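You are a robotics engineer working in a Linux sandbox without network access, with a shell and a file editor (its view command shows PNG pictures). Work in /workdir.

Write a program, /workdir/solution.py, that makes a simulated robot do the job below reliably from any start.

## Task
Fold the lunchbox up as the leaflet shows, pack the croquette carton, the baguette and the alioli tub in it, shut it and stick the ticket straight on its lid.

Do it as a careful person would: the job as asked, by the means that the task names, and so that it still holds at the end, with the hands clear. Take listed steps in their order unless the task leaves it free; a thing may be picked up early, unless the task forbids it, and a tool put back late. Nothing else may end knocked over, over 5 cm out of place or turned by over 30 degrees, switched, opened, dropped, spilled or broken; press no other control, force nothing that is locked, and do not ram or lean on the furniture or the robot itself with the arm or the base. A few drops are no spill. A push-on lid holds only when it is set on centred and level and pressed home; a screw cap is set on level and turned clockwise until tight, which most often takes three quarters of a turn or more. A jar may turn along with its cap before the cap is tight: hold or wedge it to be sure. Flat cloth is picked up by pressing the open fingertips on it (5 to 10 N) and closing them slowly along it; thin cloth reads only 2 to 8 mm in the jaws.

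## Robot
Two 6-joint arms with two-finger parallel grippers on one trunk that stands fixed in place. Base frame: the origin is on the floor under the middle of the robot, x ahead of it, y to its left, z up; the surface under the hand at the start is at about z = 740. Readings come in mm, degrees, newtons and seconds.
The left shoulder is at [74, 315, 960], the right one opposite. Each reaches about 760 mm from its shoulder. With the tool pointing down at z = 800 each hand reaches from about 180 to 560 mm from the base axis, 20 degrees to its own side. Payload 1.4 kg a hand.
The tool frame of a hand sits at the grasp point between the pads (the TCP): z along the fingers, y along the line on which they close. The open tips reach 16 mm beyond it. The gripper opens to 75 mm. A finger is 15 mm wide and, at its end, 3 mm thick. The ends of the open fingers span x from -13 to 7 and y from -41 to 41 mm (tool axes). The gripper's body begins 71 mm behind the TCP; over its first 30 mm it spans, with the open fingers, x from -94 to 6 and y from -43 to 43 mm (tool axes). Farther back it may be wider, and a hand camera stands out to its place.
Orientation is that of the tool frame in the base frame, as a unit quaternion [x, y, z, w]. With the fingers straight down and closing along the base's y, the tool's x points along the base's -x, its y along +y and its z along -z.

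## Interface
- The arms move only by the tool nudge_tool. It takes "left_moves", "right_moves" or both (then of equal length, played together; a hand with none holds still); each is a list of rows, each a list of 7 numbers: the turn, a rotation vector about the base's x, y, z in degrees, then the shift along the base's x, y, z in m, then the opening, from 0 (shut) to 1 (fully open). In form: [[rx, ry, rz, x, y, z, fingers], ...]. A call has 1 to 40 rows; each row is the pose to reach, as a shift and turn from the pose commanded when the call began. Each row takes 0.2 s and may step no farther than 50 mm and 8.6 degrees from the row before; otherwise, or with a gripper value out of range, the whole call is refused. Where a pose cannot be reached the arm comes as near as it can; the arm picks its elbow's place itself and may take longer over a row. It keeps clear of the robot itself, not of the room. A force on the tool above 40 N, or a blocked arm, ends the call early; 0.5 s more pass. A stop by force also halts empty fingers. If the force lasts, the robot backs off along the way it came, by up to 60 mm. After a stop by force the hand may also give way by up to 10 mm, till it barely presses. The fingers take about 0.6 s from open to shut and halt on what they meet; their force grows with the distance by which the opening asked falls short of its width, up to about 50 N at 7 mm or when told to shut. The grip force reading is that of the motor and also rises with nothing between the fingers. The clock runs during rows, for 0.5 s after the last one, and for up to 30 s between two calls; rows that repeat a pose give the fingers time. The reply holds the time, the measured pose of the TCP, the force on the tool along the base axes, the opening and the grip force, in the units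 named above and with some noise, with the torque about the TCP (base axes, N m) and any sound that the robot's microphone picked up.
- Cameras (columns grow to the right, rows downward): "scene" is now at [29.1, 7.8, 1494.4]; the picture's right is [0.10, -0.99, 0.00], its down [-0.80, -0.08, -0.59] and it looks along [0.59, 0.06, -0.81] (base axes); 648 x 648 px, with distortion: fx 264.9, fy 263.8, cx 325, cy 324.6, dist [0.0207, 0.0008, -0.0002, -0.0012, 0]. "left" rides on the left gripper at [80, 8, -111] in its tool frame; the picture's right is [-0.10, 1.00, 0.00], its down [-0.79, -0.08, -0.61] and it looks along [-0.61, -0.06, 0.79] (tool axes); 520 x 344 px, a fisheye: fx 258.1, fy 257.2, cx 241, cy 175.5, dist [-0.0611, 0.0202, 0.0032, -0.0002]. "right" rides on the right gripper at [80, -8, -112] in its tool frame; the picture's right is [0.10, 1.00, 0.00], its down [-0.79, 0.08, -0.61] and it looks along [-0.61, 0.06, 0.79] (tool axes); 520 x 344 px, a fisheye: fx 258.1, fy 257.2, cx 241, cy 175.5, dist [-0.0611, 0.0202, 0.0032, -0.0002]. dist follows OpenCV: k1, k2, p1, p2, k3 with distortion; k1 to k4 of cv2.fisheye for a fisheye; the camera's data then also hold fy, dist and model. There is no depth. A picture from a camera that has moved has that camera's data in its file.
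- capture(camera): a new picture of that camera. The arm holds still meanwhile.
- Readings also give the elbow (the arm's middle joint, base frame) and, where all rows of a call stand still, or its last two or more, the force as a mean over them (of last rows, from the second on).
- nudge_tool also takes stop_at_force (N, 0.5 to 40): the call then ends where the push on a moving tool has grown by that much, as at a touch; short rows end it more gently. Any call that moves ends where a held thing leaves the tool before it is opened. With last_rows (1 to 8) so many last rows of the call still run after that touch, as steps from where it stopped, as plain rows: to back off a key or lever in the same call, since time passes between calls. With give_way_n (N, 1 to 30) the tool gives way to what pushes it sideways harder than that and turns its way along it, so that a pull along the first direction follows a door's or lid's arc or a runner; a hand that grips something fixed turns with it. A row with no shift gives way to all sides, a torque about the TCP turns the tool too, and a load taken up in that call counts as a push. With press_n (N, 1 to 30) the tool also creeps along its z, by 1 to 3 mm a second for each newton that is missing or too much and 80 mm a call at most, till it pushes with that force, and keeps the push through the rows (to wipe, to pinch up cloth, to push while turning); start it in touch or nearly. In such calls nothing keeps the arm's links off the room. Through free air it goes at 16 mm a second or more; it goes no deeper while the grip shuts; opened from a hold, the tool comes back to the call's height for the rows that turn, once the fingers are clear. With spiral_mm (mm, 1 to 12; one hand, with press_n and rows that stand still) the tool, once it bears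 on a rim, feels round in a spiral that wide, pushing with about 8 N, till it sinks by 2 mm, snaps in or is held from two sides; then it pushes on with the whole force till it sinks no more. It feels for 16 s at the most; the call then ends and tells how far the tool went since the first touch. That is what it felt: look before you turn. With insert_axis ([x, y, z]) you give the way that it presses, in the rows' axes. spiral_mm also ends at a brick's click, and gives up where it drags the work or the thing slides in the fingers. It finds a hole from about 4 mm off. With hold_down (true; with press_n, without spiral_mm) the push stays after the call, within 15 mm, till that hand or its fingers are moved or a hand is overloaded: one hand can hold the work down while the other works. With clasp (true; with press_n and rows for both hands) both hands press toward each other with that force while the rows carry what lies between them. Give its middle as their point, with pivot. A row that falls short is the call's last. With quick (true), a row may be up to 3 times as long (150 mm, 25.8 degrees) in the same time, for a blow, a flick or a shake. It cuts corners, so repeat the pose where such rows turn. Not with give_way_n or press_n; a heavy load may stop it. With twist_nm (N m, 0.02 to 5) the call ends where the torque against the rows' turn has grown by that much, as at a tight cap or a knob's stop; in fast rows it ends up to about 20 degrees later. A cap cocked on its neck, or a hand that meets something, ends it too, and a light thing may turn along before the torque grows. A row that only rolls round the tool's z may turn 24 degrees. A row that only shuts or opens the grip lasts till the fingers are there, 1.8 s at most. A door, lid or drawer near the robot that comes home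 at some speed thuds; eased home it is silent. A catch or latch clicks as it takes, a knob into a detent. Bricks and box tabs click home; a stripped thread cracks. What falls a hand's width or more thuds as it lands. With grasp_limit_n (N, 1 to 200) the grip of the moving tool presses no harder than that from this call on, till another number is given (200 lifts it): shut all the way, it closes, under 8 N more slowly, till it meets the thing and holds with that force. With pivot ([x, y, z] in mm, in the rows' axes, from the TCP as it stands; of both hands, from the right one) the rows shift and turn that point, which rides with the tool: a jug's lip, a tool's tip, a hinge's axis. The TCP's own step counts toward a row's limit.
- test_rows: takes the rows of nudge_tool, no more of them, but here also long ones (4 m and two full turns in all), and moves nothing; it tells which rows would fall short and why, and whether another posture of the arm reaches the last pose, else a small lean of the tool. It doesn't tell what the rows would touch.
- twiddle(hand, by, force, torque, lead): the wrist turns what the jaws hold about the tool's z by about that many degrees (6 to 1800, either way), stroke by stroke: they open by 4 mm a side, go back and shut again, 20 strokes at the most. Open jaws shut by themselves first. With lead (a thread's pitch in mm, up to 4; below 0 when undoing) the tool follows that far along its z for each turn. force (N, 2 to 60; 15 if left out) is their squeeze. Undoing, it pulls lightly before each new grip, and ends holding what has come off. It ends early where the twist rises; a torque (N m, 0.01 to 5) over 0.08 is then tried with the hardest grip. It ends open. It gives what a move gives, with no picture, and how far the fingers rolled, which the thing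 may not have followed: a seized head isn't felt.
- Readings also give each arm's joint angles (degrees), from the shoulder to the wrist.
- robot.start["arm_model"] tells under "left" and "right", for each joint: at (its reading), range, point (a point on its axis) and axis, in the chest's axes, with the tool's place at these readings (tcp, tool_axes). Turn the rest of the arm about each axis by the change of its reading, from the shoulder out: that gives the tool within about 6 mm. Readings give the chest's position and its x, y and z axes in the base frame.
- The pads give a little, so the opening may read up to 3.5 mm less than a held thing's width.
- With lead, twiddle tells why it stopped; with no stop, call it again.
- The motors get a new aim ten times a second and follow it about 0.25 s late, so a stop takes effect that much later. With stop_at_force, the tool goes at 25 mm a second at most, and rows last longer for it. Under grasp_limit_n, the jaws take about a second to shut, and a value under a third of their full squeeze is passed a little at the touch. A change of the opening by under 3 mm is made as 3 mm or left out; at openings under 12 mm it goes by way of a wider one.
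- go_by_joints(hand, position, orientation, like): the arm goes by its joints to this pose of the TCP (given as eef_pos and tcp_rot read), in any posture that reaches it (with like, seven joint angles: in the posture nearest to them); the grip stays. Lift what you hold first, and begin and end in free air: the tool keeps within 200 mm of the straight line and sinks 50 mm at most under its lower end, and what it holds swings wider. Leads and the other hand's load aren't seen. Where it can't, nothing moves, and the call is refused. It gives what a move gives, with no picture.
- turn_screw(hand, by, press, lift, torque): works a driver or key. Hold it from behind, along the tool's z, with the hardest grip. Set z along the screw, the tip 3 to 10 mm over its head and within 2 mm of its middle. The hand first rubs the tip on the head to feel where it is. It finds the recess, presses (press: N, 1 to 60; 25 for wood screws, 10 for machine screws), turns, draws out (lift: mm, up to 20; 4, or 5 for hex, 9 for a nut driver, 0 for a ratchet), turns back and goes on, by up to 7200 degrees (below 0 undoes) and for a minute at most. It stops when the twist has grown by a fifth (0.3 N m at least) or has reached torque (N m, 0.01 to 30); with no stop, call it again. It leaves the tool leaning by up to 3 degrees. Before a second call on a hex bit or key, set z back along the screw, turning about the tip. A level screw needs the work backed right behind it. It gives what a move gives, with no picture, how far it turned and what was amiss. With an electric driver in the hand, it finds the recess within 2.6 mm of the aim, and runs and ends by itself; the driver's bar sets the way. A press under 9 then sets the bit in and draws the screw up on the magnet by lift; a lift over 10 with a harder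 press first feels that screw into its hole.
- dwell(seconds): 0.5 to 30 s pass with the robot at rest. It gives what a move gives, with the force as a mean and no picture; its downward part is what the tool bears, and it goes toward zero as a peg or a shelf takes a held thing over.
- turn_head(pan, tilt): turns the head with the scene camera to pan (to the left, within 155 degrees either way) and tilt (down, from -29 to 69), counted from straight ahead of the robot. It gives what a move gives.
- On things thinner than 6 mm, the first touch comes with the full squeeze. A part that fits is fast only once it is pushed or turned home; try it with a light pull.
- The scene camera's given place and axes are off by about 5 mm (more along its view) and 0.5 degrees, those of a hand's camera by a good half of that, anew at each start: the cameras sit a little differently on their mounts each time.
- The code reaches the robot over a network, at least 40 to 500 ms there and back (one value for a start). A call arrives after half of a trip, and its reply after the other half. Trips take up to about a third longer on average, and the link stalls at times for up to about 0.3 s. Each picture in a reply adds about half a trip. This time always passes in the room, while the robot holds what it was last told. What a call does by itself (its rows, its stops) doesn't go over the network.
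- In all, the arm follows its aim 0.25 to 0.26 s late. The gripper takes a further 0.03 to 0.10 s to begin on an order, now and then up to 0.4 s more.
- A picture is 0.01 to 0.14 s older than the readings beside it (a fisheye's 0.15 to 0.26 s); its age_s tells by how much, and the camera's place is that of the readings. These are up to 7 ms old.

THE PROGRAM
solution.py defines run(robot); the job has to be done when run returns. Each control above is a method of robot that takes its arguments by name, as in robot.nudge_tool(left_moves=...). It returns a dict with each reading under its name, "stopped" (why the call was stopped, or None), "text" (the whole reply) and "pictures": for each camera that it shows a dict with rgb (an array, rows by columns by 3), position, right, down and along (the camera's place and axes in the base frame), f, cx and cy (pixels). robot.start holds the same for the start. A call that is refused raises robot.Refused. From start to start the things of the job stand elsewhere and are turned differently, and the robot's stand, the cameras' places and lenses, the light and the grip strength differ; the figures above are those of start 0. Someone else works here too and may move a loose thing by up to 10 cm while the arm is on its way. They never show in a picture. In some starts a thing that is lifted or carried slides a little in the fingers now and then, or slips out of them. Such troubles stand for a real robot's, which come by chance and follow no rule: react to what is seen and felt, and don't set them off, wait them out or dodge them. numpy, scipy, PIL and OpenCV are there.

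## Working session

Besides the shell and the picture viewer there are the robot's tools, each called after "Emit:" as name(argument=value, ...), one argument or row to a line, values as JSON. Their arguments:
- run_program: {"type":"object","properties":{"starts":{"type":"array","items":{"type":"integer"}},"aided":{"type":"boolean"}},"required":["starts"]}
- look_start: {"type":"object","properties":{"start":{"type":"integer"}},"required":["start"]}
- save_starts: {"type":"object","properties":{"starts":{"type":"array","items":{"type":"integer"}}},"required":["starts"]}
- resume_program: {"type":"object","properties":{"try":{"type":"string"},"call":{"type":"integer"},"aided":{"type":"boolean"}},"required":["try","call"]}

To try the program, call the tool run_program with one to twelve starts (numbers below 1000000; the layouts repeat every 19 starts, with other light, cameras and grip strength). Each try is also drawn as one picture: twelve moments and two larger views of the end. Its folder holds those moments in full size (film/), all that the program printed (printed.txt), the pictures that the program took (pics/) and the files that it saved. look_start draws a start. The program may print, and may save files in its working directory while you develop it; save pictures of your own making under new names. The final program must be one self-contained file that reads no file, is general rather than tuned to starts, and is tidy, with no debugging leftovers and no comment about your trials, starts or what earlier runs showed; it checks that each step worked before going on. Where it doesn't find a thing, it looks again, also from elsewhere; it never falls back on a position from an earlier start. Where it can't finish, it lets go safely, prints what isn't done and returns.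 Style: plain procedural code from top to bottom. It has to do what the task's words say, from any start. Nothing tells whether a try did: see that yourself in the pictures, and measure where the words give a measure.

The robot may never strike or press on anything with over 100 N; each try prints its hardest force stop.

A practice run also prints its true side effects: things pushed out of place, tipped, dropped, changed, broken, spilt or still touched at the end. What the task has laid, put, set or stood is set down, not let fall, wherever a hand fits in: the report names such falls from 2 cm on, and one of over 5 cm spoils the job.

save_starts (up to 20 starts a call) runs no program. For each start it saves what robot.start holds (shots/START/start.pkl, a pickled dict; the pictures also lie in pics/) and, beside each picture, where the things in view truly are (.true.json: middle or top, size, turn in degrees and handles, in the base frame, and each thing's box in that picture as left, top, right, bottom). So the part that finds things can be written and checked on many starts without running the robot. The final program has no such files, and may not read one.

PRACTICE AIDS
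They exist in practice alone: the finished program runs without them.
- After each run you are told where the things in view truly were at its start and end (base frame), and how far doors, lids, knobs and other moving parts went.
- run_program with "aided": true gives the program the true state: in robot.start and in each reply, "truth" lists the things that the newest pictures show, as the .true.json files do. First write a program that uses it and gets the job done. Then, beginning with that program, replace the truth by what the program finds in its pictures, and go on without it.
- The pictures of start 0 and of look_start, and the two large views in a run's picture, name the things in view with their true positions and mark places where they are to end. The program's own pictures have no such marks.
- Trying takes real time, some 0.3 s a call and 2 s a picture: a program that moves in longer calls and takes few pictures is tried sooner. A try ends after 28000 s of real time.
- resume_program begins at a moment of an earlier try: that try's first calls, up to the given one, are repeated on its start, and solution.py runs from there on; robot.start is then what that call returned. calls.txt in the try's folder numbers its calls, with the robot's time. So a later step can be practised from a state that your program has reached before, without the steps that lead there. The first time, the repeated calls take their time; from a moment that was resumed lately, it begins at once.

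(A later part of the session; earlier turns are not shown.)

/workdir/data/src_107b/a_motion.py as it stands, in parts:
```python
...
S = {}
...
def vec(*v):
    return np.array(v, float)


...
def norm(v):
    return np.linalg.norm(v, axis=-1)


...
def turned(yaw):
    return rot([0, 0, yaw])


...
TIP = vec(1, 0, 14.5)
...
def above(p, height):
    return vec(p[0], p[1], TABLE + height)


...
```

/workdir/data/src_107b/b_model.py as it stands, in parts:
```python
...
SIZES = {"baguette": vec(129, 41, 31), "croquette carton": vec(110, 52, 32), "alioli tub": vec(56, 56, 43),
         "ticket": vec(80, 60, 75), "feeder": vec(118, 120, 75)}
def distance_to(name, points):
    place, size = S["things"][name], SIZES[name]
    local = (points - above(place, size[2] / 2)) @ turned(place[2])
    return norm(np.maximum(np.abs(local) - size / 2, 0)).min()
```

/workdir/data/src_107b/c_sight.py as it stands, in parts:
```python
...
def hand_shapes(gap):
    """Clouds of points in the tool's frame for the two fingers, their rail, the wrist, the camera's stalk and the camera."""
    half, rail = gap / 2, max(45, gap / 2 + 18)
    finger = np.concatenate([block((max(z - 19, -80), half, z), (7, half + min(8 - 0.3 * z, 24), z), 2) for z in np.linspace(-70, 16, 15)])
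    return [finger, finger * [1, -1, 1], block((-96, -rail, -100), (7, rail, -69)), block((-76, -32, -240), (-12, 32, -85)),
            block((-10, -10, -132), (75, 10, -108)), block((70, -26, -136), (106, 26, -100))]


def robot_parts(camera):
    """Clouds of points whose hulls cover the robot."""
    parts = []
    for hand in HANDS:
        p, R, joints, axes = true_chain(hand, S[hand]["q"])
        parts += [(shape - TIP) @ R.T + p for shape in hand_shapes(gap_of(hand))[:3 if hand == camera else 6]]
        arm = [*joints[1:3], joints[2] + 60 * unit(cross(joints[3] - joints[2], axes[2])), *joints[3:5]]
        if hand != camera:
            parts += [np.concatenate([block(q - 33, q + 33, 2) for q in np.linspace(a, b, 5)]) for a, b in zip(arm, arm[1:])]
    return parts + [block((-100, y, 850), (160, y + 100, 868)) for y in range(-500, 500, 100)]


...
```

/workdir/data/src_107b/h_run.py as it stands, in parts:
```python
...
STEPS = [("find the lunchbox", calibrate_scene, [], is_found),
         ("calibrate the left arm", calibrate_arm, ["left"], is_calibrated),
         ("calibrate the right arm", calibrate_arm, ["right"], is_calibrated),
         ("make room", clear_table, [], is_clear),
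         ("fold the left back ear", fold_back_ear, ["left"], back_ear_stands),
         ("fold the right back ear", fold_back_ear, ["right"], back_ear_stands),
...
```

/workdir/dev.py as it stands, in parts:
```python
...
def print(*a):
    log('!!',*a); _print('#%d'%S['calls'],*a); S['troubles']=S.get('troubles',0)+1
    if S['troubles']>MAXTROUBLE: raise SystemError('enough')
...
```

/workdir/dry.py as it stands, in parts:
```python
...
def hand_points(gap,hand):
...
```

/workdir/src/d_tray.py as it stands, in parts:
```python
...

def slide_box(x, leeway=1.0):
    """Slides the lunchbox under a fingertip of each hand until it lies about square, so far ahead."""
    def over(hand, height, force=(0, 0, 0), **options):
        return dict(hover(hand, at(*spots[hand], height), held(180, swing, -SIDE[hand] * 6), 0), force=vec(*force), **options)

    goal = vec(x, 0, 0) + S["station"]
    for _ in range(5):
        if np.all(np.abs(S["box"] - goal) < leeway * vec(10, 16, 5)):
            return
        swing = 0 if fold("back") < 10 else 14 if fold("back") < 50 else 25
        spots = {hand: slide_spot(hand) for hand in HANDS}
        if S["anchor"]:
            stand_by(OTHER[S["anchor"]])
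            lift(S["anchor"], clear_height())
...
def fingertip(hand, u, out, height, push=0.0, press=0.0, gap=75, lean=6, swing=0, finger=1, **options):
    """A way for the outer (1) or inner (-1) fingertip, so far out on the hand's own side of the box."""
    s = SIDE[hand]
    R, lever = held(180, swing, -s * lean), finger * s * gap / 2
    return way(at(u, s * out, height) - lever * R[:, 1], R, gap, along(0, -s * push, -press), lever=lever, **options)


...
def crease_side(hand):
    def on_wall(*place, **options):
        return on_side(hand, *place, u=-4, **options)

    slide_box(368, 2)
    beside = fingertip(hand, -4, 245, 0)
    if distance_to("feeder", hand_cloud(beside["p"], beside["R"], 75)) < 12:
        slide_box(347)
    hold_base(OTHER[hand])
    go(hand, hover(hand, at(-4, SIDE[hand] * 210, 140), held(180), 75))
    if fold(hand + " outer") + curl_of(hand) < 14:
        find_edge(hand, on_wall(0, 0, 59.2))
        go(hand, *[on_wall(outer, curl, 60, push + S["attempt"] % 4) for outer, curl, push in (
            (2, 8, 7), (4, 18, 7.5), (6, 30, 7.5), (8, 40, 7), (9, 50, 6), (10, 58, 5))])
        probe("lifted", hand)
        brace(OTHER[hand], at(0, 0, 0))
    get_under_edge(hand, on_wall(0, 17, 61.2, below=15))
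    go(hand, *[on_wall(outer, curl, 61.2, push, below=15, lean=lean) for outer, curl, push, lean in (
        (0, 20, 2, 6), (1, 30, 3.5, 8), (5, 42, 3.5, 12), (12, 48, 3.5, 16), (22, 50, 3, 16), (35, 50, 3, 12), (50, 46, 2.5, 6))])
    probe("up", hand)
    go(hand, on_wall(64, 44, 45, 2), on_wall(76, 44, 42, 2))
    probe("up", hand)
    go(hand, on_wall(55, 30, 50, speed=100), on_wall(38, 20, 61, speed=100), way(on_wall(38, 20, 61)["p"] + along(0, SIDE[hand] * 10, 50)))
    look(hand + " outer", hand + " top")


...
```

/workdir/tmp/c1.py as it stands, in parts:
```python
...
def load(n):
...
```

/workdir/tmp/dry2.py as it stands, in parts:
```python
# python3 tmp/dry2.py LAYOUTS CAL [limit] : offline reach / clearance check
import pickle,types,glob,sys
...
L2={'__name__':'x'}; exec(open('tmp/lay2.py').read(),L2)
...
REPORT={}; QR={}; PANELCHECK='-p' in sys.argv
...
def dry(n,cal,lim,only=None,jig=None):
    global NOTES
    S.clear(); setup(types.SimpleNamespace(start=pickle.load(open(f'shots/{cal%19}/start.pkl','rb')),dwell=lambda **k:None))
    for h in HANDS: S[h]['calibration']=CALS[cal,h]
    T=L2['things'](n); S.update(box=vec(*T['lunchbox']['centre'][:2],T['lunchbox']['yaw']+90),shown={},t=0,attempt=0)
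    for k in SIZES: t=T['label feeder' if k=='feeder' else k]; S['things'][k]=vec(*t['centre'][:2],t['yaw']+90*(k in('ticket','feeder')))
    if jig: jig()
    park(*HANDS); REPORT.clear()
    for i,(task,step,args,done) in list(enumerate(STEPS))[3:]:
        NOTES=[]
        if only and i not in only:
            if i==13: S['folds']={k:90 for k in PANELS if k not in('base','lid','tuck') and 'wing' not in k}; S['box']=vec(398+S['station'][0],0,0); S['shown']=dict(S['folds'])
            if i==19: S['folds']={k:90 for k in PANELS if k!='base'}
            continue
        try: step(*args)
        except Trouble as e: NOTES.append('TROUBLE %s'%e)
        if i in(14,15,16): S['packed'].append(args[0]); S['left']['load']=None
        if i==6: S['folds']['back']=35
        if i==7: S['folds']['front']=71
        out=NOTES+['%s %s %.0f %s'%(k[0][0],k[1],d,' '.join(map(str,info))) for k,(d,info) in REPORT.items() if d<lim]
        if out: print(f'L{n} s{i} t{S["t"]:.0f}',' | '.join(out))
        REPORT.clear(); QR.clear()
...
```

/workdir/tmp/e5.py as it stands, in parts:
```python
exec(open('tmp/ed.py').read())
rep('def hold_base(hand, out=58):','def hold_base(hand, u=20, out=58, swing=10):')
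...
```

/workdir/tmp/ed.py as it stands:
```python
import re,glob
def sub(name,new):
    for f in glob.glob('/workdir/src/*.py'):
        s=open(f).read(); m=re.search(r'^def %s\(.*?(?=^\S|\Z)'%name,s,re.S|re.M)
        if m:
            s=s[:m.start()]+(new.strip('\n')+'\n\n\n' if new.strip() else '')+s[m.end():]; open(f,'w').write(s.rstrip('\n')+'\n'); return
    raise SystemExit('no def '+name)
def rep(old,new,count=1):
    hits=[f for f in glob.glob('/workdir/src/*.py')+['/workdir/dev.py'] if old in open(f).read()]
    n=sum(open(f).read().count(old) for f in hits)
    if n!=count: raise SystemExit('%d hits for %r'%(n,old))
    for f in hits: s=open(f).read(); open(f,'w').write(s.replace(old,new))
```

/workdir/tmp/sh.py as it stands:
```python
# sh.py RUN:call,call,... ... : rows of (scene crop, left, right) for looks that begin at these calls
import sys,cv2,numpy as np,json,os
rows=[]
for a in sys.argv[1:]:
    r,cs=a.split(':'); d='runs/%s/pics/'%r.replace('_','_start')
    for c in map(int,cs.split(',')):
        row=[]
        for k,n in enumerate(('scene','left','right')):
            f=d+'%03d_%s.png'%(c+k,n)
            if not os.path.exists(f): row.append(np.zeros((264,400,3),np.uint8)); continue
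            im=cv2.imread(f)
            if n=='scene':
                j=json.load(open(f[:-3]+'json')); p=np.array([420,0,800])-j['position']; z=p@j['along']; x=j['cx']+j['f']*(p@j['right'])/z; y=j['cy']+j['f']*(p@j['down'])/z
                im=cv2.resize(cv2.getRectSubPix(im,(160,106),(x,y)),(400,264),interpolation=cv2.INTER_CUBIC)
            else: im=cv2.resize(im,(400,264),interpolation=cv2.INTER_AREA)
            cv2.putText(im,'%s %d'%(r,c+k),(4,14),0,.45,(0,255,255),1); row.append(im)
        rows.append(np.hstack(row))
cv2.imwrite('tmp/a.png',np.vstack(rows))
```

```bash
cd /workdir && cat src/c_track.py
```

```text
# ---------------------------------------------------------------- following the lunchbox

def add_rays(view):
    """Gives a view a grid of rays around the lunchbox, with how card-like it is along each and how its light steps between them."""
    eye, axes = view["pose"]
    step = 0.4 if view["camera"] == "scene" else 1.3
    a, b = np.mgrid[-60:60:step, -60:60:step]
    angle = np.hypot(a, b) + 1e-9
    rays = np.stack([a / angle * sin(angle), b / angle * sin(angle), cos(angle)], -1) @ axes.T
    used = norm(cross(rays, at(50, 0, 0) - eye)) < 320
    used[used] = sample(view["hidden"], project(view, eye + 500 * rays[used]), 1) == 0
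    rays, index = rays[used], np.cumsum(used).reshape(used.shape) - 1
    pairs = np.concatenate([np.stack([i[:-1], i[1:]])[:, u[:-1] & u[1:]] for i, u in ((index, used), (index.T, used.T))], 1)
    tone, light = (sample(view[key], project(view, eye + 500 * rays)) for key in ("tone", "light"))
    on_card = first_hit(panel_frames(S["box"], S["folds"]), eye, rays)[1] >= 0
    least = np.clip(np.percentile(np.r_[tone[on_card], 0.24], 70) - 0.07, 0.145, 0.22)
    return dict(view, rays=rays, lights=light, pairs=pairs, cardness=np.clip((tone - least) / 0.04, -1, 1),
                contrast=np.minimum(np.abs(light[pairs[0]] - light[pairs[1]]) / 0.6, 1) - 0.2)


def misfit(views, box, folds):
    """Low when the panels cover all that is card, are evenly lit, and end where the light steps."""
    frames, total = panel_frames(box, folds), 0
    for view in views:
        panel = first_hit(frames, view["pose"][0], view["rays"])[1]
        total -= view["contrast"][np.not_equal(*panel[view["pairs"]])].sum()
        panel, light, cardness = (a[panel >= 0] for a in (panel, view["lights"], view["cardness"]))
        mean = np.bincount(panel, light, 1) / (np.bincount(panel, None, 1) + 1e-9)
        total += (0.75 * np.minimum(np.abs(light - mean[panel]), 0.4) - 0.06 - cardness).sum()
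    return total


def place_roughly(views):
    steps = np.r_[np.eye(3), -np.eye(3)] * (1, 1, 0.4)
    least = misfit(views, S["box"], S["folds"])
    for size in (10, 4):
        for _ in range(12):
            scores = [misfit(views, S["box"] + size * step, S["folds"]) for step in steps]
            if min(scores) > least - 10:
                break
            least, S["box"] = min(scores), S["box"] + size * steps[np.argmin(scores)]


def fold_roughly(views, name):
    def score(angle):
        return misfit(views, S["box"], {**S["folds"], name: angle}) + 0.05 * abs(angle - fold(name))

    top = 45 if name == "base" else 109 if name.endswith(("ear", "wing", "tuck", "inner")) else 91
    bottom = -18 if name == "lid" else 0
    angle = min((fold(name), *range(bottom, top, 6)), key=score)
    S["folds"][name] = min(np.clip(angle + vec(0, -2, 2), bottom, top), key=score)


def fit_box(views, names):
    """Fits the place and the folds to the box's outline, and tells which share of that outline is found."""
    def state(x):
        return box + x[:3], {**folds, **{name: folds[name] + change for name, change in zip(folds, x[3:])}}

    def poses(x):
        return [(p + R @ c[3:], R @ rot(c[:3])) for (p, R), c in zip((v["pose"] for v in views), x[3 + len(folds):].reshape(-1, 6))]

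    def errors(x):
        points = box_rims(panel_frames(*state(x)))
        return np.concatenate([box_errors(v, pose, points, m) * v["sharpness"] for v, pose, m in zip(views, poses(x), matches)])

    box, folds = S["box"], S["folds"]
    spread = np.concatenate([(10, 10, 5), [6 if name in names else 0.01 if name in S["locked"] else 2 for name in folds],
                             *[np.repeat((0.02, 0.2) if v["camera"] == "scene" else (0.25, 0.8), 3) for v in views]])
    x = np.zeros(len(spread))
    for v in views:
        v["sharpness"] = 1 if v["camera"] == "scene" else 0.4
    for reach in (3, 2, 1.5):
        matches = [match_box(v, pose, panel_frames(*state(x)), reach / v["sharpness"]) for v, pose in zip(views, poses(x))]
        x = improve(errors, x, spread, 0.5)
    S["box"], S["folds"] = state(x)
    return (np.abs(errors(x)) < 1).sum() / (20 + sum(m["shown"] for m in matches))


def take_views():
    take(S["robot"].dwell(seconds=0.5))
    return [snap("scene")] + [snap(hand) for hand in HANDS if "calibrated" in S[hand] and norm(S[hand]["force"][:3]) < 4]


def fit_views(views, names, rounds):
    """Fits the place and the named folds to the views, and tells which share of the outline is found."""
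    views = [add_rays(view) for view in views]
    for count in range(rounds + 1):
        if count:
            place_roughly(views)
        for name in names:
            fold_roughly(views, name)
    return fit_box(views, names)


def accept(share):
    probe("share", round(share, 2))
    require(share > 0.55, "the lunchbox is not where and as it should be")
    S["seen"] = (S["box"], dict(S["folds"]))


def look(*names, leeway=25):
    """Sees where the lunchbox is and how far the named panels are folded. Half folded, it may tip back unless it is held down."""
    before = S["box"]
    tipping = fold("back") > 15 and fold("right outer") < 80 and all(S[hand]["force"][2] > -4 for hand in HANDS)
    accept(fit_views(take_views(), ("base",) * int(tipping) + names, 1))
    require(norm(S["box"] - before) < leeway, "the lunchbox has moved")


def survey():
    """Looks for the lunchbox afresh, as it was last seen, as it was last folded or tipped back, and from three sides at its folds."""
    names = [name for name in PANELS if name in S["folds"] and name not in S["locked"]]
    box, seen = S["seen"][0], {**S["folds"], **{name: S["seen"][1].get(name, 0.0) for name in names}}
    guesses = [seen, {**S["folds"], **{name: 0.55 * fold(name) for name in names if fold(name) > seen[name] + 10}}]
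    if fold("back") > 15 and not S["locked"]:
        guesses += [dict(guesses[1], base=base, back=back) for base, back in ((0, 40), (21, 27), (36, 36), (38, 80))]
    view, matches = snap("scene"), []
    for folds in guesses:
        S.update(box=box, folds=folds)
        matches.append((*search_box(view, 160, 45), folds))
    matches.sort(key=lambda match: -match[0])
    S["box"] = matches[0][1]
    move({hand: [hover(hand, at(-50, SIDE[hand] * 240, 240), attitude(180 - 35 * SIDE[hand], 5))] for hand in HANDS})
    views, best = take_views(), (0, box, seen)
    for _, box, folds in matches:
        S.update(box=box, folds=folds)
        share = fit_views(views, [name for name in PANELS if name in names or name == "base" and fold(name) > 5], 2)
        probe("guess", _, share)
        if share > best[0]:
            best = (share, S["box"], S["folds"])
        if share > 0.8:
            break
    share, S["box"], S["folds"] = best
    accept(share)


# ---------------------------------------------------------------- finding the other things

# What sets each part off from its ground, how high the outline lies, and how well it has to match.
LOOKS = {"baguette": (["crust"], 13.5, 0.55), "croquette carton": (["white"], 32, 0.89), "alioli tub": (["white"], 43, 0.89),
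         "toppled tub": (["white", "crust"], 29, 0.38), "ticket": (["white"], 75, 0.89)}
SQUARENESS = {"baguette": 2.6, "croquette carton": 20, "alioli tub": 2, "ticket": 20}
TOPPLE = 76


def slopes(image):
    return np.array(np.gradient(cv2.GaussianBlur(np.float32(image), (0, 0), 1)))


def tub_figures(R, margin, step, sight):
    """The white and the yellow part of the tub, turned by R about its lid, as they look along this line of sight."""
    around, figure = np.arange(0, 360, 10), np.zeros((2 * margin + 1, 2 * margin + 1, 3), np.uint8)
    white, yellow = (255, 0, 0), (0, 255, 0)
    parts = [((-40, 19), (-16, 22), yellow), ((-16, 22), (0, 24), white), ((-3, 28), (3, 28), white)]
    for *rings, colour in parts[::1 if sight @ R[:, 2] < 0 else -1]:
        points = np.concatenate([np.c_[r * cos(around), r * sin(around), np.full(36, z)] for z, r in rings]) @ R.T
        points = margin + (points - points[:, 2:] * sight / sight[2])[:, 1::-1] / step
        cv2.fillConvexPoly(figure, cv2.convexHull(np.int32(16 * points)), colour, cv2.LINE_AA, 4)
    return [figure[..., 0] / 255, figure[..., 1] / 255]


def figures_of(name, yaw, margin, step, sight):
    """How each part of a thing fills the cells of a level plane around its place."""
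    if name == "toppled tub":
        return tub_figures(turned(yaw) @ rot([0, TOPPLE, 0]), margin, step, sight)
    size, power, cells = SIZES[name], SQUARENESS[name], step * np.moveaxis(np.mgrid[-margin:margin + 1, -margin:margin + 1], 0, -1)
    radius = (np.abs(cells @ turned(yaw)[:2, :2] / size[:2] * 2) ** power).sum(-1) ** (1 / power)
    return [np.clip(0.5 + (1 - radius) * size[1] / 2 / step, 0, 1)]


def match_thing(view, name, middle, reach, yaws, step, raised=0.0):
    """The place within reach where the picture's slopes follow the thing's outline best, and how well (over 1 is good)."""
    keys, height, least = LOOKS[name]
    low, margin, fields, best = middle[:2] - reach - 72, int(72 / step), [], (-1, middle)
    for key in keys:
        plan, clear = plan_view(view, key, low, middle[:2] + reach + 73, height + raised, step)
        clear, field = cv2.erode(clear, np.ones((3, 3))), slopes(plan) / step
        fields += list(field * clear / np.hypot(np.hypot(*field), 0.015))
    for yaw in yaws:
        outlines = [slopes(figure) for figure in figures_of(name, yaw, margin, step, above(middle, height) - view["pose"][0])]
        weight = sum(np.hypot(*outline) for outline in outlines)
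        score = sum(cv2.matchTemplate(f, o, cv2.TM_CCORR) for f, o in zip(fields, np.concatenate(outlines)))
        score /= least * (0.8 * cv2.matchTemplate(clear, weight, cv2.TM_CCORR) + 0.2 * weight.sum())
        if score.max() > best[0]:
            best = (score.max(), vec(*(low + step * (margin + np.array(np.unravel_index(score.argmax(), score.shape)))), yaw))
    return best


def find_thing(view, name, middle, reach, turn, raised=0.0):
    turns = np.zeros(1) if name == "alioli tub" else np.linspace(-1, 1, 31)
    place = match_thing(view, name, middle, reach, middle[2] + turn * turns, 2, raised)[1]
    score, place = match_thing(view, name, place, 4, place[2] + 5 * turns[::2], 1, raised)
    probe("match", view["camera"][0], name[:3], "%.2f" % score, place)
    return score, place


def note_thing(name, place):
    if name == "ticket":
        place = vec(*place[:2], wrapped(place[2], 180))
        S["things"]["feeder"] = place + 43 * vec(cos(place[2]), sin(place[2]), 0)
    S["things"][name] = place


def is_toppled(name):
    return name == "alioli tub" and S["toppled"]


def find_tub(view, middle):
    """If the tub is not seen standing, it may lie on its side where the table has grown whitest since it last stood."""
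    score, place = find_thing(view, "alioli tub", middle, 350, 0)
    S["toppled"] = False
    if score > 1:
        S["table"] = view["white"]
    elif "table" in S:
        low = middle[:2] - 380
        gain, clear = plan_view(dict(view, gain=view["white"] - S["table"]), "gain", low, low + 760, 29, 4)
        gain = cv2.GaussianBlur(gain * cv2.erode(clear, np.ones((7, 7))), (0, 0), 2.5)
        near = vec(*(low + 4 * np.array(np.unravel_index(gain.argmax(), gain.shape))), 0)
        score, place = find_thing(view, "toppled tub", near, 45, 180)
        S["toppled"] = score > 1
    return score, place


def find_things(*names):
    """Looks for the things from the head; for one that is not seen, a hand goes to look from other places."""
    park(*HANDS)
    view = snap("scene")
    for name in names:
        hand = "right" if name == "ticket" else "left"
        middle = vec(500, 270 * SIDE[hand], 0)
        score, place = find_tub(view, middle) if name == "alioli tub" else find_thing(view, name, middle, 350, 90)
        for x, y in ((330, 230), (330, 450), (520, 400), (520, 180), (400, 0)):
            if score > 1:
                break
            lookout = vec(x, y * SIDE[hand], 0)
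            go(hand, hover(hand, above(lookout, 260), attitude(180, -10)), way(rows=3))
            score, place = find_thing(snap("scene"), name, (middle + lookout) / 2, 320, 90)
            if score <= 1:
                score, place = find_thing(snap(hand), name, lookout + (60, 0, 0), 160, 90)
        require(score > 1, "the " + name + " was not found")
        note_thing(name, place)


def spot(hand, name):
    """Looks at the thing once more from close by. Glare may hide it there, so a place that the head has confirmed is not doubted again."""
    before = S["things"][name]
    take(S["robot"].dwell(seconds=0.5))
    for camera in (hand, "scene"):
        view = snap(camera)
        score, place = find_thing(view, "toppled tub" if is_toppled(name) else name, before, 20, 12)
        if score > 1 and norm(place - before) < 16:
            note_thing(name, place)
            return
        sight = unit(above(before, SIZES[name][2]) - view["pose"][0])
        if score > 0.6 and norm(cross(sight, above(place, 0) - above(before, 0))) < 8:
            return
    if norm((S["doubted"] - before)[:2]) > 10:
        S["doubted"] = before
        raise Trouble("the " + name + " has moved")
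```

```bash
cd /workdir && python3 - <<'E'
exec(open('tmp/ed.py').read())
rep('''def robot_parts(camera):''','''def hand_cloud(p, R, gap):
    return (np.concatenate(hand_shapes(gap)) - TIP) @ R.T + p


def robot_parts(camera):''')
E
cat > tmp/t48.py <<'E'
import sys; sys.argv=['x','-p']
__name__='x'; exec(open('tmp/dry2.py').read())
for f in sorted(glob.glob('runs/10[0678]*/ckpt_11.pkl')+glob.glob('runs/09[48]*/ckpt_11.pkl')):
    S.clear(); S.update(pickle.load(open(f,'rb'))); w=fingertip('right',-4,245,0); d=distance_to('feeder',hand_cloud(w['p'],w['R'],75))
    if d<45:
        t=open(f[:-11]+'log.txt').read(); t=t[t.index('===== 11'):]; print(f[5:17],S['box'],'%.0f'%d,re.search(r'edge .*?F',t).group(0))
for k,i,x in ((11,11,356),(11,11,346),(12,12,362),(8,8,None),(9,9,None)):
    S.clear(); S.update(pickle.load(open('runs/108_start152/ckpt_%d.pkl'%k,'rb'))); S.update(shown=dict(S['folds']),t=0,attempt=2*(i<10)); REPORT.clear()
    if x: S['box'][0]=x
    w=fingertip('right',-4,245,0); print('d',distance_to('feeder',hand_cloud(w['p'],w['R'],75)))
    STEPS[i][1](*STEPS[i][2]); print(i,x,S['box'],[(k[0][0],k[1],round(v[0]),*v[1]) for k,v in REPORT.items() if v[0]<8])
E
OMP_NUM_THREADS=1 python3 tmp/t48.py | sed 's/array//g; s/np.str_//g'
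```

```text
094_start22/ [382.4  26.9   1.6] 0 edge      #326 t450 r [  -6 -191    5] e [-2.1  4.3  0.8] r1 F
094_start26/ [374.3  36.7  -1.9] 20 edge      #350 t528 r [  -4 -191    5] e [-0.3  4.1  1.2] r1 F
098_start102 [376.   20.2  -1. ] 9 edge      #367 t523 r [  -4 -191    5] e [0.4 4.3 1.1] r1 F
098_start104 [381.1  -0.3   0.1] 37 edge      #322 t586 r [  -4 -191    5] e [-0.5  3.5  1. ] r1 F
098_start105 [380.3  -1.9   1.3] 39 edge      #311 t451 r [  -3 -191    5] e [1.2 4.4 0.8] r1 F
098_start106 [376.8   0.2   0.5] 21 edge      #399 t580 r [  -3 -191    5] e [1.4 4.3 0.6] r1 F
098_start109 [378.5  -0.8   0.1] 35 edge      #323 t461 r [  -5 -191    5] e [-0.6  3.7  0.8] r1 F
100_start112 [384.9   0.9  -1.2] 36 edge      #404 t655 r [  -1 -191    5] e [3.1 3.6 0.7] r1 F
100_start114 [374.1  38.2  -0.1] 8 edge      #338 t503 r [  -3 -190    5] e [0.7 4.6 1.3] r1 F
100_start117 [370.4  30.7  -0.3] 3 edge      #312 t430 r [  -4 -190    5] e [0.  4.5 1.2] r1 F
100_start121 [376.2   8.8   1. ] 0 edge      #343 t466 r [  -2 -192    5] e [1.6 3.4 0.8] r1 F
100_start123 [388.1  -1.3   1.6] 23 edge      #360 t489 r [  -4 -192    5] e [-0.5  3.2  1.1] r1 F
106_start124 [378.5  -1.6   0.9] 39 edge      #329 t489 r [  -3 -191    4] e [0.6 4.4 0.3] r1 F
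106_start125 [376.5  -2.3   1.3] 30 edge      #486 t668 r [  -5 -191    4] e [-0.9  3.9 -0.2] r1 F
106_start128 [377.2  -0.7   1.5] 28 edge      #347 t494 r [  -5 -192    5] e [-1.4  3.4  0.6] r1 F
106_start131 [373.9  -0.6  -1.7] 35 edge      #425 t616 r [  -3 -191    5] e [0.6 4.3 1. ] r1 F
106_start133 [376.9  39.9  -0.7] 6 edge      #361 t577 r [  -3 -190    6] e [1.4 4.8 1.8] r1 F
107_start136 [377.6  17.8   1.9] 0 edge      #325 t491 r [  -2 -190    5] e [2.  4.5 1. ] r1 F
107_start140 [375.8  10.4  -0.8] 10 edge      #318 t435 r [  -4 -192    5] e [0.  3.4 1.4] r1 F
107_start142 [377.9  -0.5  -0.3] 39 edge      #306 t435 r [  -5 -191    5] e [-0.5  4.   0.8] r1 F
108_start143 [378.9  -1.2  -0.1] 42 edge      #315 t553 r [  -4 -191    4] e [0.1 3.9 0.2] r1 F
108_start144 [376.1  -0.5  -0.8] 27 edge      #424 t634 r [  -4 -190    4] e [0.1 4.6 0.2] r1 F
108_start147 [382.5  -1.4  -0.1] 24 edge      #333 t546 r [  -5 -191    5] e [-1.2  3.9  1.3] r1 F
108_start150 [377.4  -1.4  -1.5] 26 edge      #471 t688 r [  -4 -191    4] e [0.3 4.1 0.5] r1 F
108_start152 [388.7  40.   -0.4] 6 edge      #377 t520 r [   4 -181   15] e [ 8.1 13.7 10.7] r4 F
d 29.056116804766525
11 356 [355.7  40.    0. ] [('l', 'left front ear', 1, ('finger'), ([-5., 70.,  3.])), ('l', 'left back ear', 0, ('finger'), ([20., 58.,  4.])), ('r', 'right back ear', 0, ('finger'), ([ 53., -57.,  12.])), ('r', 'right inner', 1, ('finger'), ([  -4., -104.,  106.]))]
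d 37.81418115915028
11 346 [355.7  40.    0. ] [('l', 'left front ear', 1, ('finger'), ([-13.,  70.,   3.])), ('l', 'left back ear', 0, ('finger'), ([20., 58.,  4.])), ('r', 'right back ear', 0, ('finger'), ([ 63., -57.,  12.])), ('r', 'right inner', 1, ('finger'), ([  -4., -104.,  106.]))]
d 26.116166322462835
12 362 [406.7   0.    0. ] [('r', 'PLATE', 4, ('cam'), ([-12., -98.,  68.])), ('r', 'front', 3, ('finger'), ([ -9., -59.,  35.])), ('r', 'right front ear', 0, ('finger'), ([ 20., -97.,  16.])), ('r', 'right back ear', 0, ('finger'), ([ 77., -99.,  43.])), ('r', 'right outer', 0, ('finger'), ([ 20., -97.,  16.])), ('r', 'right top', 0, ('finger'), ([  20., -100.,   15.])), ('r', 'right inner', 0, ('finger'), ([  20., -159.,   83.])), ('l', 'PLATE', -4, ('cam'), ([-14., 100., 119.])), ('l', 'front', 0, ('rail'), ([ -7., 134.,  12.])), ('l', 'left front ear', 0, ('rail'), ([  6., 100.,  14.])), ('l', 'left back ear', 0, ('finger'), ([ 26., 100.,  12.])), ('l', 'left outer', 0, ('finger'), ([ 22., 100.,  13.])), ('l', 'left top', 0, ('finger'), ([-12., 140.,  12.])), ('l', 'left inner', 0, ('rail'), ([ -7., 134.,  12.]))]
d 0.0
8 None [376.7  40.    0. ] [('l', 'left back ear', 0, ('finger'), ([20., 58., 16.])), ('r', 'front', 0, ('finger'), ([-58., -77.,  45.])), ('r', 'right front ear', 0, ('finger'), ([ -79., -144.,   45.]))]
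d 6.359352034982758
9 None [389.4  39.5  -0.7] [('r', 'right back ear', 0, ('finger'), ([ 20., -58.,  10.])), ('l', 'front', 0, ('finger'), ([-58.,  77.,  45.])), ('l', 'left front ear', 0, ('finger'), ([-80., 144.,  45.])), ('l', 'left back ear', 0, ('finger'), ([20., 58., 12.]))]
```

```bash
cd /workdir && cat > tmp/t49.py <<'E'
import sys; sys.argv=['x','-p']
__name__='x'; exec(open('tmp/dry2.py').read())
print(L2['things'](0)['label feeder'])
for r in '094_22 098_102 100_114 100_117 100_121 106_133 107_136 108_152'.split():
    f='runs/%s/ckpt_11.pkl'%r.replace('_','_start')
    S.clear(); S.update(pickle.load(open(f,'rb'))); w=fingertip('right',-4,242.3,0); P,L=hand_points(75,'right'); W=P@w['R'].T+w['p']
    pl=S['things']['feeder']; loc=(W-above(pl,37.5))@turned(pl[2]); e=np.abs(loc)-SIZES['feeder']/2; d=norm(np.maximum(e,0))+np.minimum(e.max(1),0); i=d.argmin()
    m=W[:,2]<740+100; dh=(norm(np.maximum(e[:,:2],0))+np.minimum(e[:,:2].max(1),0))[m]
    print(r,pl,'%.1f'%d[i],L[i],loc[i],'horizontal %.1f'%dh.min(),loc[m][dh.argmin()])
E
OMP_NUM_THREADS=1 python3 tmp/t49.py | cut -c1-400; sed -n '369,378p' runs/108_start152/calls.txt | tr '\n' ';'; python3 tmp/sh.py 108_152:366
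```

```text
{'centre': [np.float64(538.4067826937941), np.float64(-251.29313383699625)], 'yaw': -70.0, 'size': [120, 118, 75]}
094_22 [ 447.5 -314.9   15. ] -1.4 rail [50.5 58.6 32. ] horizontal -4.1 [49.9 55.9 58.8]
098_102 [ 531.5 -309.3    9. ] 3.6 rail [-60.3  63.4  32. ] horizontal 1.8 [-60.7  60.6  58.8]
100_114 [ 536.7 -242.    19. ] -0.7 rail [-58.3  51.9  34.6] horizontal -0.7 [-58.3  51.9  34.6]
100_117 [ 444.5 -311.9   15. ] 1.1 rail [32.5 61.1 32. ] horizontal -1.6 [31.8 58.4 58.8]
100_121 [ 525.5 -314.3    9. ] -2.3 rail [-45.   57.7  32. ] horizontal -5.1 [-45.4  54.9  58.8]
106_133 [ 537.5 -250.5   19.7] 0.6 rail [-59.6  49.9  33.3] horizontal -1.1 [-56.2  58.9  61.5]
107_136 [ 440.7 -321.4   14.3] -3.7 rail [52.4 56.3 32. ] horizontal -6.5 [51.8 53.5 58.8]
108_152 [ 547.5 -244.5   19.7] -2.9 rail [-53.9  55.4  34.6] horizontal -4.6 [-53.9  55.4  34.6]
369 509.8 s nudge_tool;370 510.8 s nudge_tool;371 512.6 s nudge_tool;372 513.4 s nudge_tool;373 514.2 s nudge_tool;374 515.0 s nudge_tool;375 515.9 s nudge_tool;376 517.5 s nudge_tool;377 519.5 s nudge_tool;378 522.5 s nudge_tool;
```

View /workdir/tmp/a.png

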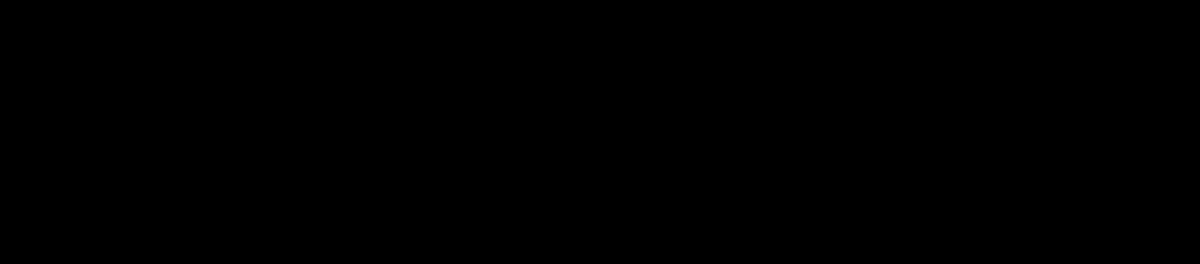

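```bash
cd /workdir && python3 - <<'E'
exec(open('tmp/ed.py').read())
rep('''def slide_box(x, leeway=1.0):
    """Slides the lunchbox under a fingertip of each hand until it lies about square, so far ahead."""''',
'''def slide_box(x, leeway=1.0, aside=0.0):
    """Slides the lunchbox under a fingertip of each hand until it lies about square, so far ahead and to the left."""''')
rep('goal = vec(x, 0, 0) + S["station"]','goal = vec(x, aside, 0) + S["station"]')
rep('''beside["R"], 75)) < 12:
        slide_box(347)''','''beside["R"], 75)) < 15:
        slide_box(360, aside=23)''')
E
cat > tmp/t48.py <<'E'
import sys; sys.argv=['x']
__name__='x'; exec(open('tmp/dry2.py').read())
for r in '094_22 098_102 100_114 100_117 100_121 106_133 107_136 108_152'.split():
    S.clear(); S.update(pickle.load(open('runs/%s/ckpt_11.pkl'%r.replace('_','_start'),'rb'))); S.update(shown=dict(S['folds']),t=0,attempt=0); REPORT.clear(); b=S['box']
    crease_side('right')
    print(r,S['station'],b,S['box'],[(k[0][0],k[1],round(v[0]),*v[1]) for k,v in REPORT.items() if v[0]<25 and k[1]!='table'])
E
OMP_NUM_THREADS=1 python3 tmp/t48.py | sed 's/array//g; s/np.str_//g'; cat mk.py; df -h /workdir | tail -1
```

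```text
094_22 [ 0. 30.  0.] [382.4  26.9   1.6] [360.  53.   0.] [('l', 'MISS', 9, ([-30., 180., 165.])), ('r', 'MISS', 9, ([  -4., -209.,   16.]))]
098_102 [ 0.2 20.   0. ] [376.   20.2  -1. ] [360.2  43.    0. ] [('l', 'MISS', 9, ([23., 53.,  3.])), ('r', 'MISS', 9, ([  -4., -209.,   16.]))]
100_114 [-2.2 40.   0. ] [374.1  38.2  -0.1] [357.8  63.    0. ] [('l', 'MISS', 9, ([-30., 180., 165.])), ('b', 'LIMIT', 17, ([20., 58.,  4.]), ([ -4., -61., 110.])), ('r', 'MISS', 9, ([  -4., -209.,   16.])), ('r', 'feeder', 13, ([  -4., -198.,    4.]))]
100_117 [-1.4 30.   0. ] [370.4  30.7  -0.3] [358.6  53.    0. ] [('l', 'MISS', 9, ([-30., 180., 165.])), ('r', 'MISS', 9, ([  -4., -209.,   16.])), ('r', 'feeder', 22, ([  -4., -209.,    8.]))]
100_121 [-5. 10.  0.] [376.2   8.8   1. ] [355.  33.   0.] [('l', 'MISS', 9, ([15., 64.,  3.])), ('r', 'MISS', 9, ([  -4., -209.,   16.])), ('r', 'feeder', 22, ([  -4., -209.,    8.]))]
106_133 [-3.2 40.   0. ] [376.9  39.9  -0.7] [356.8  63.    0. ] [('l', 'MISS', 9, ([26., 53.,  3.])), ('b', 'LIMIT', 19, ([20., 58.,  4.]), ([ -4., -61., 110.])), ('r', 'MISS', 9, ([  -4., -209.,   16.])), ('r', 'feeder', 14, ([  -4., -209.,    8.]))]
107_136 [-4.9 20.   0. ] [377.6  17.8   1.9] [355.1  43.    0. ] [('l', 'MISS', 9, ([-30., 180., 165.])), ('r', 'MISS', 9, ([  -4., -209.,   16.])), ('r', 'feeder', 22, ([  -4., -209.,    8.]))]
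108_152 [ 8.7 40.   0. ] [388.7  40.   -0.4] [368.7  63.    0. ] [('l', 'MISS', 9, ([-30., 180., 165.])), ('b', 'LIMIT', 18, ([20., 58.,  4.]), ([ -4., -61., 110.])), ('r', 'MISS', 9, ([  -4., -209.,   16.])), ('r', 'feeder', 12, ([  -4., -201.,   10.]))]
import sys,glob,base64,pickle,argparse,re
p=argparse.ArgumentParser(); p.add_argument('--first',type=int,default=0); p.add_argument('--last',type=int,default=99); p.add_argument('--run'); p.add_argument('--cheat',default=''); p.add_argument('--trouble',type=int,default=99); p.add_argument('--final',action='store_true')
p.add_argument('--extra'); p.add_argument('--cached',action='store_true'); a=p.parse_args(); state=''; cals={}
if a.cached:
    import os,numpy as np
    if os.path.exists('data/calcache.pkl'): cals=pickle.load(open('data/calcache.pkl','rb'))
    for f in glob.glob('runs/*/ckpt_3.pkl'):
        c=pickle.load(open(f,'rb'))
        if 'left' not in c or 'calibrated' not in c['left']: continue
        k=c.get('key') or str(np.array(c['left']['at']).round(1).tolist())+str(round(next(v for v in pickle.load(open(f.replace('ckpt_3','data'),'rb'))['views'] if v['camera']=='left')['pic']['f'],1))
        cals[k]=[c[h]['calibration'].round(3).tolist() for h in ('left','right')]
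    pickle.dump(cals,open('data/calcache.pkl','wb'))
s=''.join(open(f).read() for f in sorted(glob.glob('src/*.py')))
if a.final: s=''.join(l for l in s.splitlines(True) if not l.lstrip().startswith('probe('))
else:
    if a.first:
        b=open('runs/%s/ckpt_%d.pkl'%(a.run,a.first),'rb').read(); state=base64.b64encode(b).decode(); print('resume',a.run,'call',pickle.loads(b)['calls'])
    s+=f'\nCALS={cals}\nFIRST,LAST,MAXTROUBLE,CHEAT,STATE={a.first},{a.last},{a.trouble},{a.cheat.split(",")},"{state}"\n'+open('dev.py').read()
s+=open(a.extra).read() if a.extra else ''
compile(s,'s','exec'); open('solution.py','w').write(s)
/dev/vda        252G   15G   67G  19% /
```

```bash
cd /workdir && python3 mk.py --cached --last 13 --trouble 3
```

```text
Traceback (most recent call last):
  File "/workdir/mk.py", line 10, in <module>
    k=c.get('key') or str(np.array(c['left']['at']).round(1).tolist())+str(round(next(v for v in pickle.load(open(f.replace('ckpt_3','data'),'rb'))['views'] if v['camera']=='left')['pic']['f'],1))
                                                                                                             ~~~~^^^^^^^^^^^^^^^^^^^^^^^^^^^^^^^^^
FileNotFoundError: [Errno 2] No such file or directory: 'runs/072_start0/data.pkl'
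```

Emit:
run_program(
  starts=[154,152,136],
  aided=true,
)

```text
start 154: the program ran to its end; ended at 1452 s after 1020 calls; force stops 0; side effects: none; picture: runs/109_start154/film.png
truly, at the start (base frame, mm): lunchbox middle [408.0, 12.0, 741.0], turned -111.0 degrees; croquette carton middle [725.0, 191.0, 756.0], turned 180.0 degrees; lunchbox inside top [412.0, 11.0, 743.0], turned -111.0 degrees; baguette middle [525.0, 315.0, 755.0], turned -71.0 degrees; alioli tub middle [739.0, 339.0, 762.0], turned -168.0 degrees; ticket middle [731.0, -395.0, 815.0], turned -125.0 degrees; lunchbox right front ear middle [277.0, -74.0, 741.0], turned to -0.0 degrees (shut 90.0, open 0.0); lunchbox right outer wall middle [360.0, -114.0, 741.0], turned to 0.0 degrees (shut 90.0, open 0.0); lunchbox right wall top middle [348.0, -147.0, 741.0], turned to 0.0 degrees (shut 90.0, open 0.0); lunchbox right inner wall middle [336.0, -179.0, 741.0], turned to 0.0 degrees (shut 90.0, open 0.0); lunchbox front wall middle [322.0, 45.0, 741.0], turned to 0.0 degrees (shut 90.0, open 0.0); lunchbox right back ear middle [449.0, -140.0, 741.0], turned to 0.0 degrees (shut 90.0, open 0.0); lunchbox back wall middle [495.0, -21.0, 741.0], turned to -0.0 degrees (shut 90.0, open 0.0); lunchbox right lid wing middle [540.0, -162.0, 741.0], turned to 0.0 degrees (shut 90.0, open 0.0); lunchbox left front ear middle [368.0, 164.0, 741.0], turned to -0.0 degrees (shut 90.0, open 0.0); lunchbox lid middle [581.0, -53.0, 741.0], turned to -0.0 degrees (shut 90.0, open 0.0)
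truly, at the end (base frame, mm): ticket middle [402.0, -20.0, 804.0], turned -89.0 degrees; lunchbox left wall top middle [392.0, 102.0, 804.0], turned to 91.1 degrees (shut 90.0, open 0.0); lunchbox right wall top middle [398.0, -99.0, 805.0], turned to 88.0 degrees (shut 90.0, open 0.0); lunchbox left outer wall middle [392.0, 105.0, 773.0], turned to 89.6 degrees (shut 90.0, open 0.0); lunchbox right outer wall middle [398.0, -102.0, 773.0], turned to 89.6 degrees (shut 90.0, open 0.0); lunchbox left inner wall middle [393.0, 98.0, 773.0], turned to 88.3 degrees (shut 90.0, open 0.0); lunchbox left lid wing middle [393.0, 94.0, 779.0], turned to 89.0 degrees (shut 90.0, open 0.0); lunchbox right inner wall middle [398.0, -95.0, 774.0], turned to 91.4 degrees (shut 90.0, open 0.0)
truly, parts that move: lunchbox right front ear turns from 90 (shut) to 0 (open) degrees: -0 at the start, -0 to 172 on the way, 89.5 at the end; lunchbox right outer wall turns from 90 (shut) to 0 (open) degrees: 0 at the start, 0 to 90.4 on the way, 89.6 at the end; lunchbox right wall top turns from 90 (shut) to 0 (open) degrees: 0 at the start, 0 to 99.5 on the way, 88 at the end; lunchbox right inner wall turns from 90 (shut) to 0 (open) degrees: 0 at the start, 0 to 110.5 on the way, 91.4 at the end; lunchbox front wall turns from 90 (shut) to 0 (open) degrees: 0 at the start, 0 to 123.9 on the way, 89.3 at the end; lunchbox right back ear turns from 90 (shut) to 0 (open) degrees: 0 at the start, 0 to 172 on the way, 89.5 at the end; lunchbox back wall turns from 90 (shut) to 0 (open) degrees: -0 at the start, -0 to 91.2 on the way, 91.1 at the end; lunchbox right lid wing turns from 90 (shut) to 0 (open) degrees: 0 at the start, 0 to 154.6 on the way, 89.1 at the end
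#569 pack the croquette carton: the croquette carton has moved
#695 pack the alioli tub: the alioli tub has moved

start 152: the program ran to its end; ended at 1241 s after 920 calls; force stops 1, the hardest at 40 N; side effects: none; picture: runs/109_start152/film.png
truly, at the start (base frame, mm): lunchbox middle [313.0, 19.0, 741.0], turned -72.0 degrees; croquette carton middle [469.0, 294.0, 756.0], turned 56.0 degrees; lunchbox inside top [317.0, 20.0, 743.0], turned -72.0 degrees; baguette middle [677.0, 387.0, 755.0], turned -51.0 degrees; alioli tub middle [497.0, 415.0, 762.0], turned 90.0 degrees; ticket middle [498.0, -266.0, 815.0], turned -70.0 degrees; lunchbox right front ear middle [266.0, -131.0, 741.0], turned to -0.0 degrees (shut 90.0, open 0.0); lunchbox front wall middle [225.0, -10.0, 741.0], turned to 0.0 degrees (shut 90.0, open 0.0); lunchbox right outer wall middle [356.0, -109.0, 741.0], turned to 0.0 degrees (shut 90.0, open 0.0); lunchbox right wall top middle [367.0, -142.0, 741.0], turned to 0.0 degrees (shut 90.0, open 0.0); lunchbox right inner wall middle [378.0, -175.0, 741.0], turned to 0.0 degrees (shut 90.0, open 0.0); lunchbox right back ear middle [440.0, -73.0, 741.0], turned to 0.0 degrees (shut 90.0, open 0.0); lunchbox back wall middle [401.0, 48.0, 741.0], turned to -0.0 degrees (shut 90.0, open 0.0); lunchbox left front ear middle [186.0, 111.0, 741.0], turned to -0.0 degrees (shut 90.0, open 0.0); lunchbox left outer wall middle [270.0, 147.0, 741.0], turned to 0.0 degrees (shut 90.0, open 0.0); lunchbox right lid wing middle [525.0, -32.0, 741.0], turned to 0.0 degrees (shut 90.0, open 0.0)
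truly, at the end (base frame, mm): ticket middle [396.0, -25.0, 804.0], turned -91.0 degrees; lunchbox left wall top middle [393.0, 97.0, 805.0], turned to 89.9 degrees (shut 90.0, open 0.0); lunchbox right wall top middle [395.0, -103.0, 805.0], turned to 89.0 degrees (shut 90.0, open 0.0); label feeder middle [539.0, -251.0, 777.0], turned -70.0 degrees; lunchbox left outer wall middle [393.0, 101.0, 773.0], turned to 89.6 degrees (shut 90.0, open 0.0); lunchbox right outer wall middle [395.0, -107.0, 773.0], turned to 89.6 degrees (shut 90.0, open 0.0); lunchbox left inner wall middle [393.0, 93.0, 774.0], turned to 89.4 degrees (shut 90.0, open 0.0); lunchbox left lid wing middle [393.0, 89.0, 779.0], turned to 89.1 degrees (shut 90.0, open 0.0); lunchbox right inner wall middle [394.0, -99.0, 774.0], turned to 90.3 degrees (shut 90.0, open 0.0); lunchbox right lid wing middle [395.0, -95.0, 779.0], turned to 89.1 degrees (shut 90.0, open 0.0)
truly, parts that move: lunchbox right front ear turns from 90 (shut) to 0 (open) degrees: -0 at the start, -6 to 172 on the way, 89.5 at the end; lunchbox front wall turns from 90 (shut) to 0 (open) degrees: 0 at the start, 0 to 123.7 on the way, 89.3 at the end; lunchbox right outer wall turns from 90 (shut) to 0 (open) degrees: 0 at the start, 0 to 90.4 on the way, 89.6 at the end; lunchbox right wall top turns from 90 (shut) to 0 (open) degrees: 0 at the start, 0 to 98.4 on the way, 89 at the end; lunchbox right inner wall turns from 90 (shut) to 0 (open) degrees: 0 at the start, 0 to 102.9 on the way, 90.3 at the end; lunchbox right back ear turns from 90 (shut) to 0 (open) degrees: 0 at the start, 0 to 172 on the way, 89.5 at the end; lunchbox back wall turns from 90 (shut) to 0 (open) degrees: -0 at the start, -0 to 91.2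 on the way, 91.1 at the end; lunchbox left front ear turns from 90 (shut) to 0 (open) degrees: -0 at the start, -0 to 172 on the way, 89.5 at the end

start 136: the program ran to its end; ended at 1170 s after 818 calls; force stops 1, the hardest at 40 N; side effects: none; picture: runs/109_start136/film.png
truly, at the start (base frame, mm): lunchbox middle [347.0, 22.0, 741.0], turned -98.0 degrees; croquette carton middle [558.0, 348.0, 756.0], turned -30.0 degrees; lunchbox inside top [351.0, 22.0, 743.0], turned -98.0 degrees; baguette middle [303.0, 404.0, 755.0], turned -124.0 degrees; alioli tub middle [431.0, 369.0, 762.0], turned 38.0 degrees; ticket middle [405.0, -327.0, 815.0], turned -75.0 degrees; lunchbox right front ear middle [238.0, -91.0, 741.0], turned to -0.0 degrees (shut 90.0, open 0.0); lunchbox front wall middle [255.0, 35.0, 741.0], turned to 0.0 degrees (shut 90.0, open 0.0); lunchbox right outer wall middle [328.0, -111.0, 741.0], turned to 0.0 degrees (shut 90.0, open 0.0); lunchbox right wall top middle [323.0, -146.0, 741.0], turned to 0.0 degrees (shut 90.0, open 0.0); lunchbox right inner wall middle [319.0, -180.0, 741.0], turned to 0.0 degrees (shut 90.0, open 0.0); lunchbox right back ear middle [420.0, -116.0, 741.0], turned to 0.0 degrees (shut 90.0, open 0.0); lunchbox back wall middle [439.0, 10.0, 741.0], turned to -0.0 degrees (shut 90.0, open 0.0); lunchbox left front ear middle [273.0, 161.0, 741.0], turned to -0.0 degrees (shut 90.0, open 0.0); lunchbox left outer wall middle [365.0, 156.0, 741.0], turned to 0.0 degrees (shut 90.0, open 0.0); lunchbox left wall top middle [370.0, 191.0, 741.0], turned to 0.0 degrees (shut 90.0, open 0.0)
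truly, at the end (base frame, mm): ticket middle [397.0, -17.0, 804.0], turned -90.0 degrees; label feeder middle [446.0, -316.0, 777.0], turned -75.0 degrees; lunchbox left wall top middle [391.0, 107.0, 804.0], turned to 90.7 degrees (shut 90.0, open 0.0); lunchbox right wall top middle [395.0, -94.0, 805.0], turned to 90.3 degrees (shut 90.0, open 0.0); lunchbox left outer wall middle [391.0, 110.0, 773.0], turned to 89.6 degrees (shut 90.0, open 0.0); lunchbox right outer wall middle [395.0, -97.0, 773.0], turned to 89.6 degrees (shut 90.0, open 0.0); lunchbox left inner wall middle [391.0, 103.0, 773.0], turned to 88.6 degrees (shut 90.0, open 0.0); lunchbox left lid wing middle [391.0, 99.0, 779.0], turned to 89.1 degrees (shut 90.0, open 0.0); lunchbox right inner wall middle [395.0, -90.0, 773.0], turned to 89.0 degrees (shut 90.0, open 0.0); lunchbox right lid wing middle [396.0, -86.0, 779.0], turned to 89.1 degrees (shut 90.0, open 0.0)
truly, parts that move: lunchbox right front ear turns from 90 (shut) to 0 (open) degrees: -0 at the start, -10.3 to 172 on the way, 89.5 at the end; lunchbox front wall turns from 90 (shut) to 0 (open) degrees: 0 at the start, 0 to 123.1 on the way, 89.3 at the end; lunchbox right outer wall turns from 90 (shut) to 0 (open) degrees: 0 at the start, 0 to 90.4 on the way, 89.6 at the end; lunchbox right wall top turns from 90 (shut) to 0 (open) degrees: 0 at the start, 0 to 99.1 on the way, 90.3 at the end; lunchbox right inner wall turns from 90 (shut) to 0 (open) degrees: 0 at the start, 0 to 107.8 on the way, 89 at the end; lunchbox right back ear turns from 90 (shut) to 0 (open) degrees: 0 at the start, 0 to 172 on the way, 89.6 at the end; lunchbox back wall turns from 90 (shut) to 0 (open) degrees: -0 at the start, -0 to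 91.2 on the way, 91.1 at the end; lunchbox left front ear turns from 90 (shut) to 0 (open) degrees: -0 at the start, -0 to 172 on the way, 89.5 at the end
```

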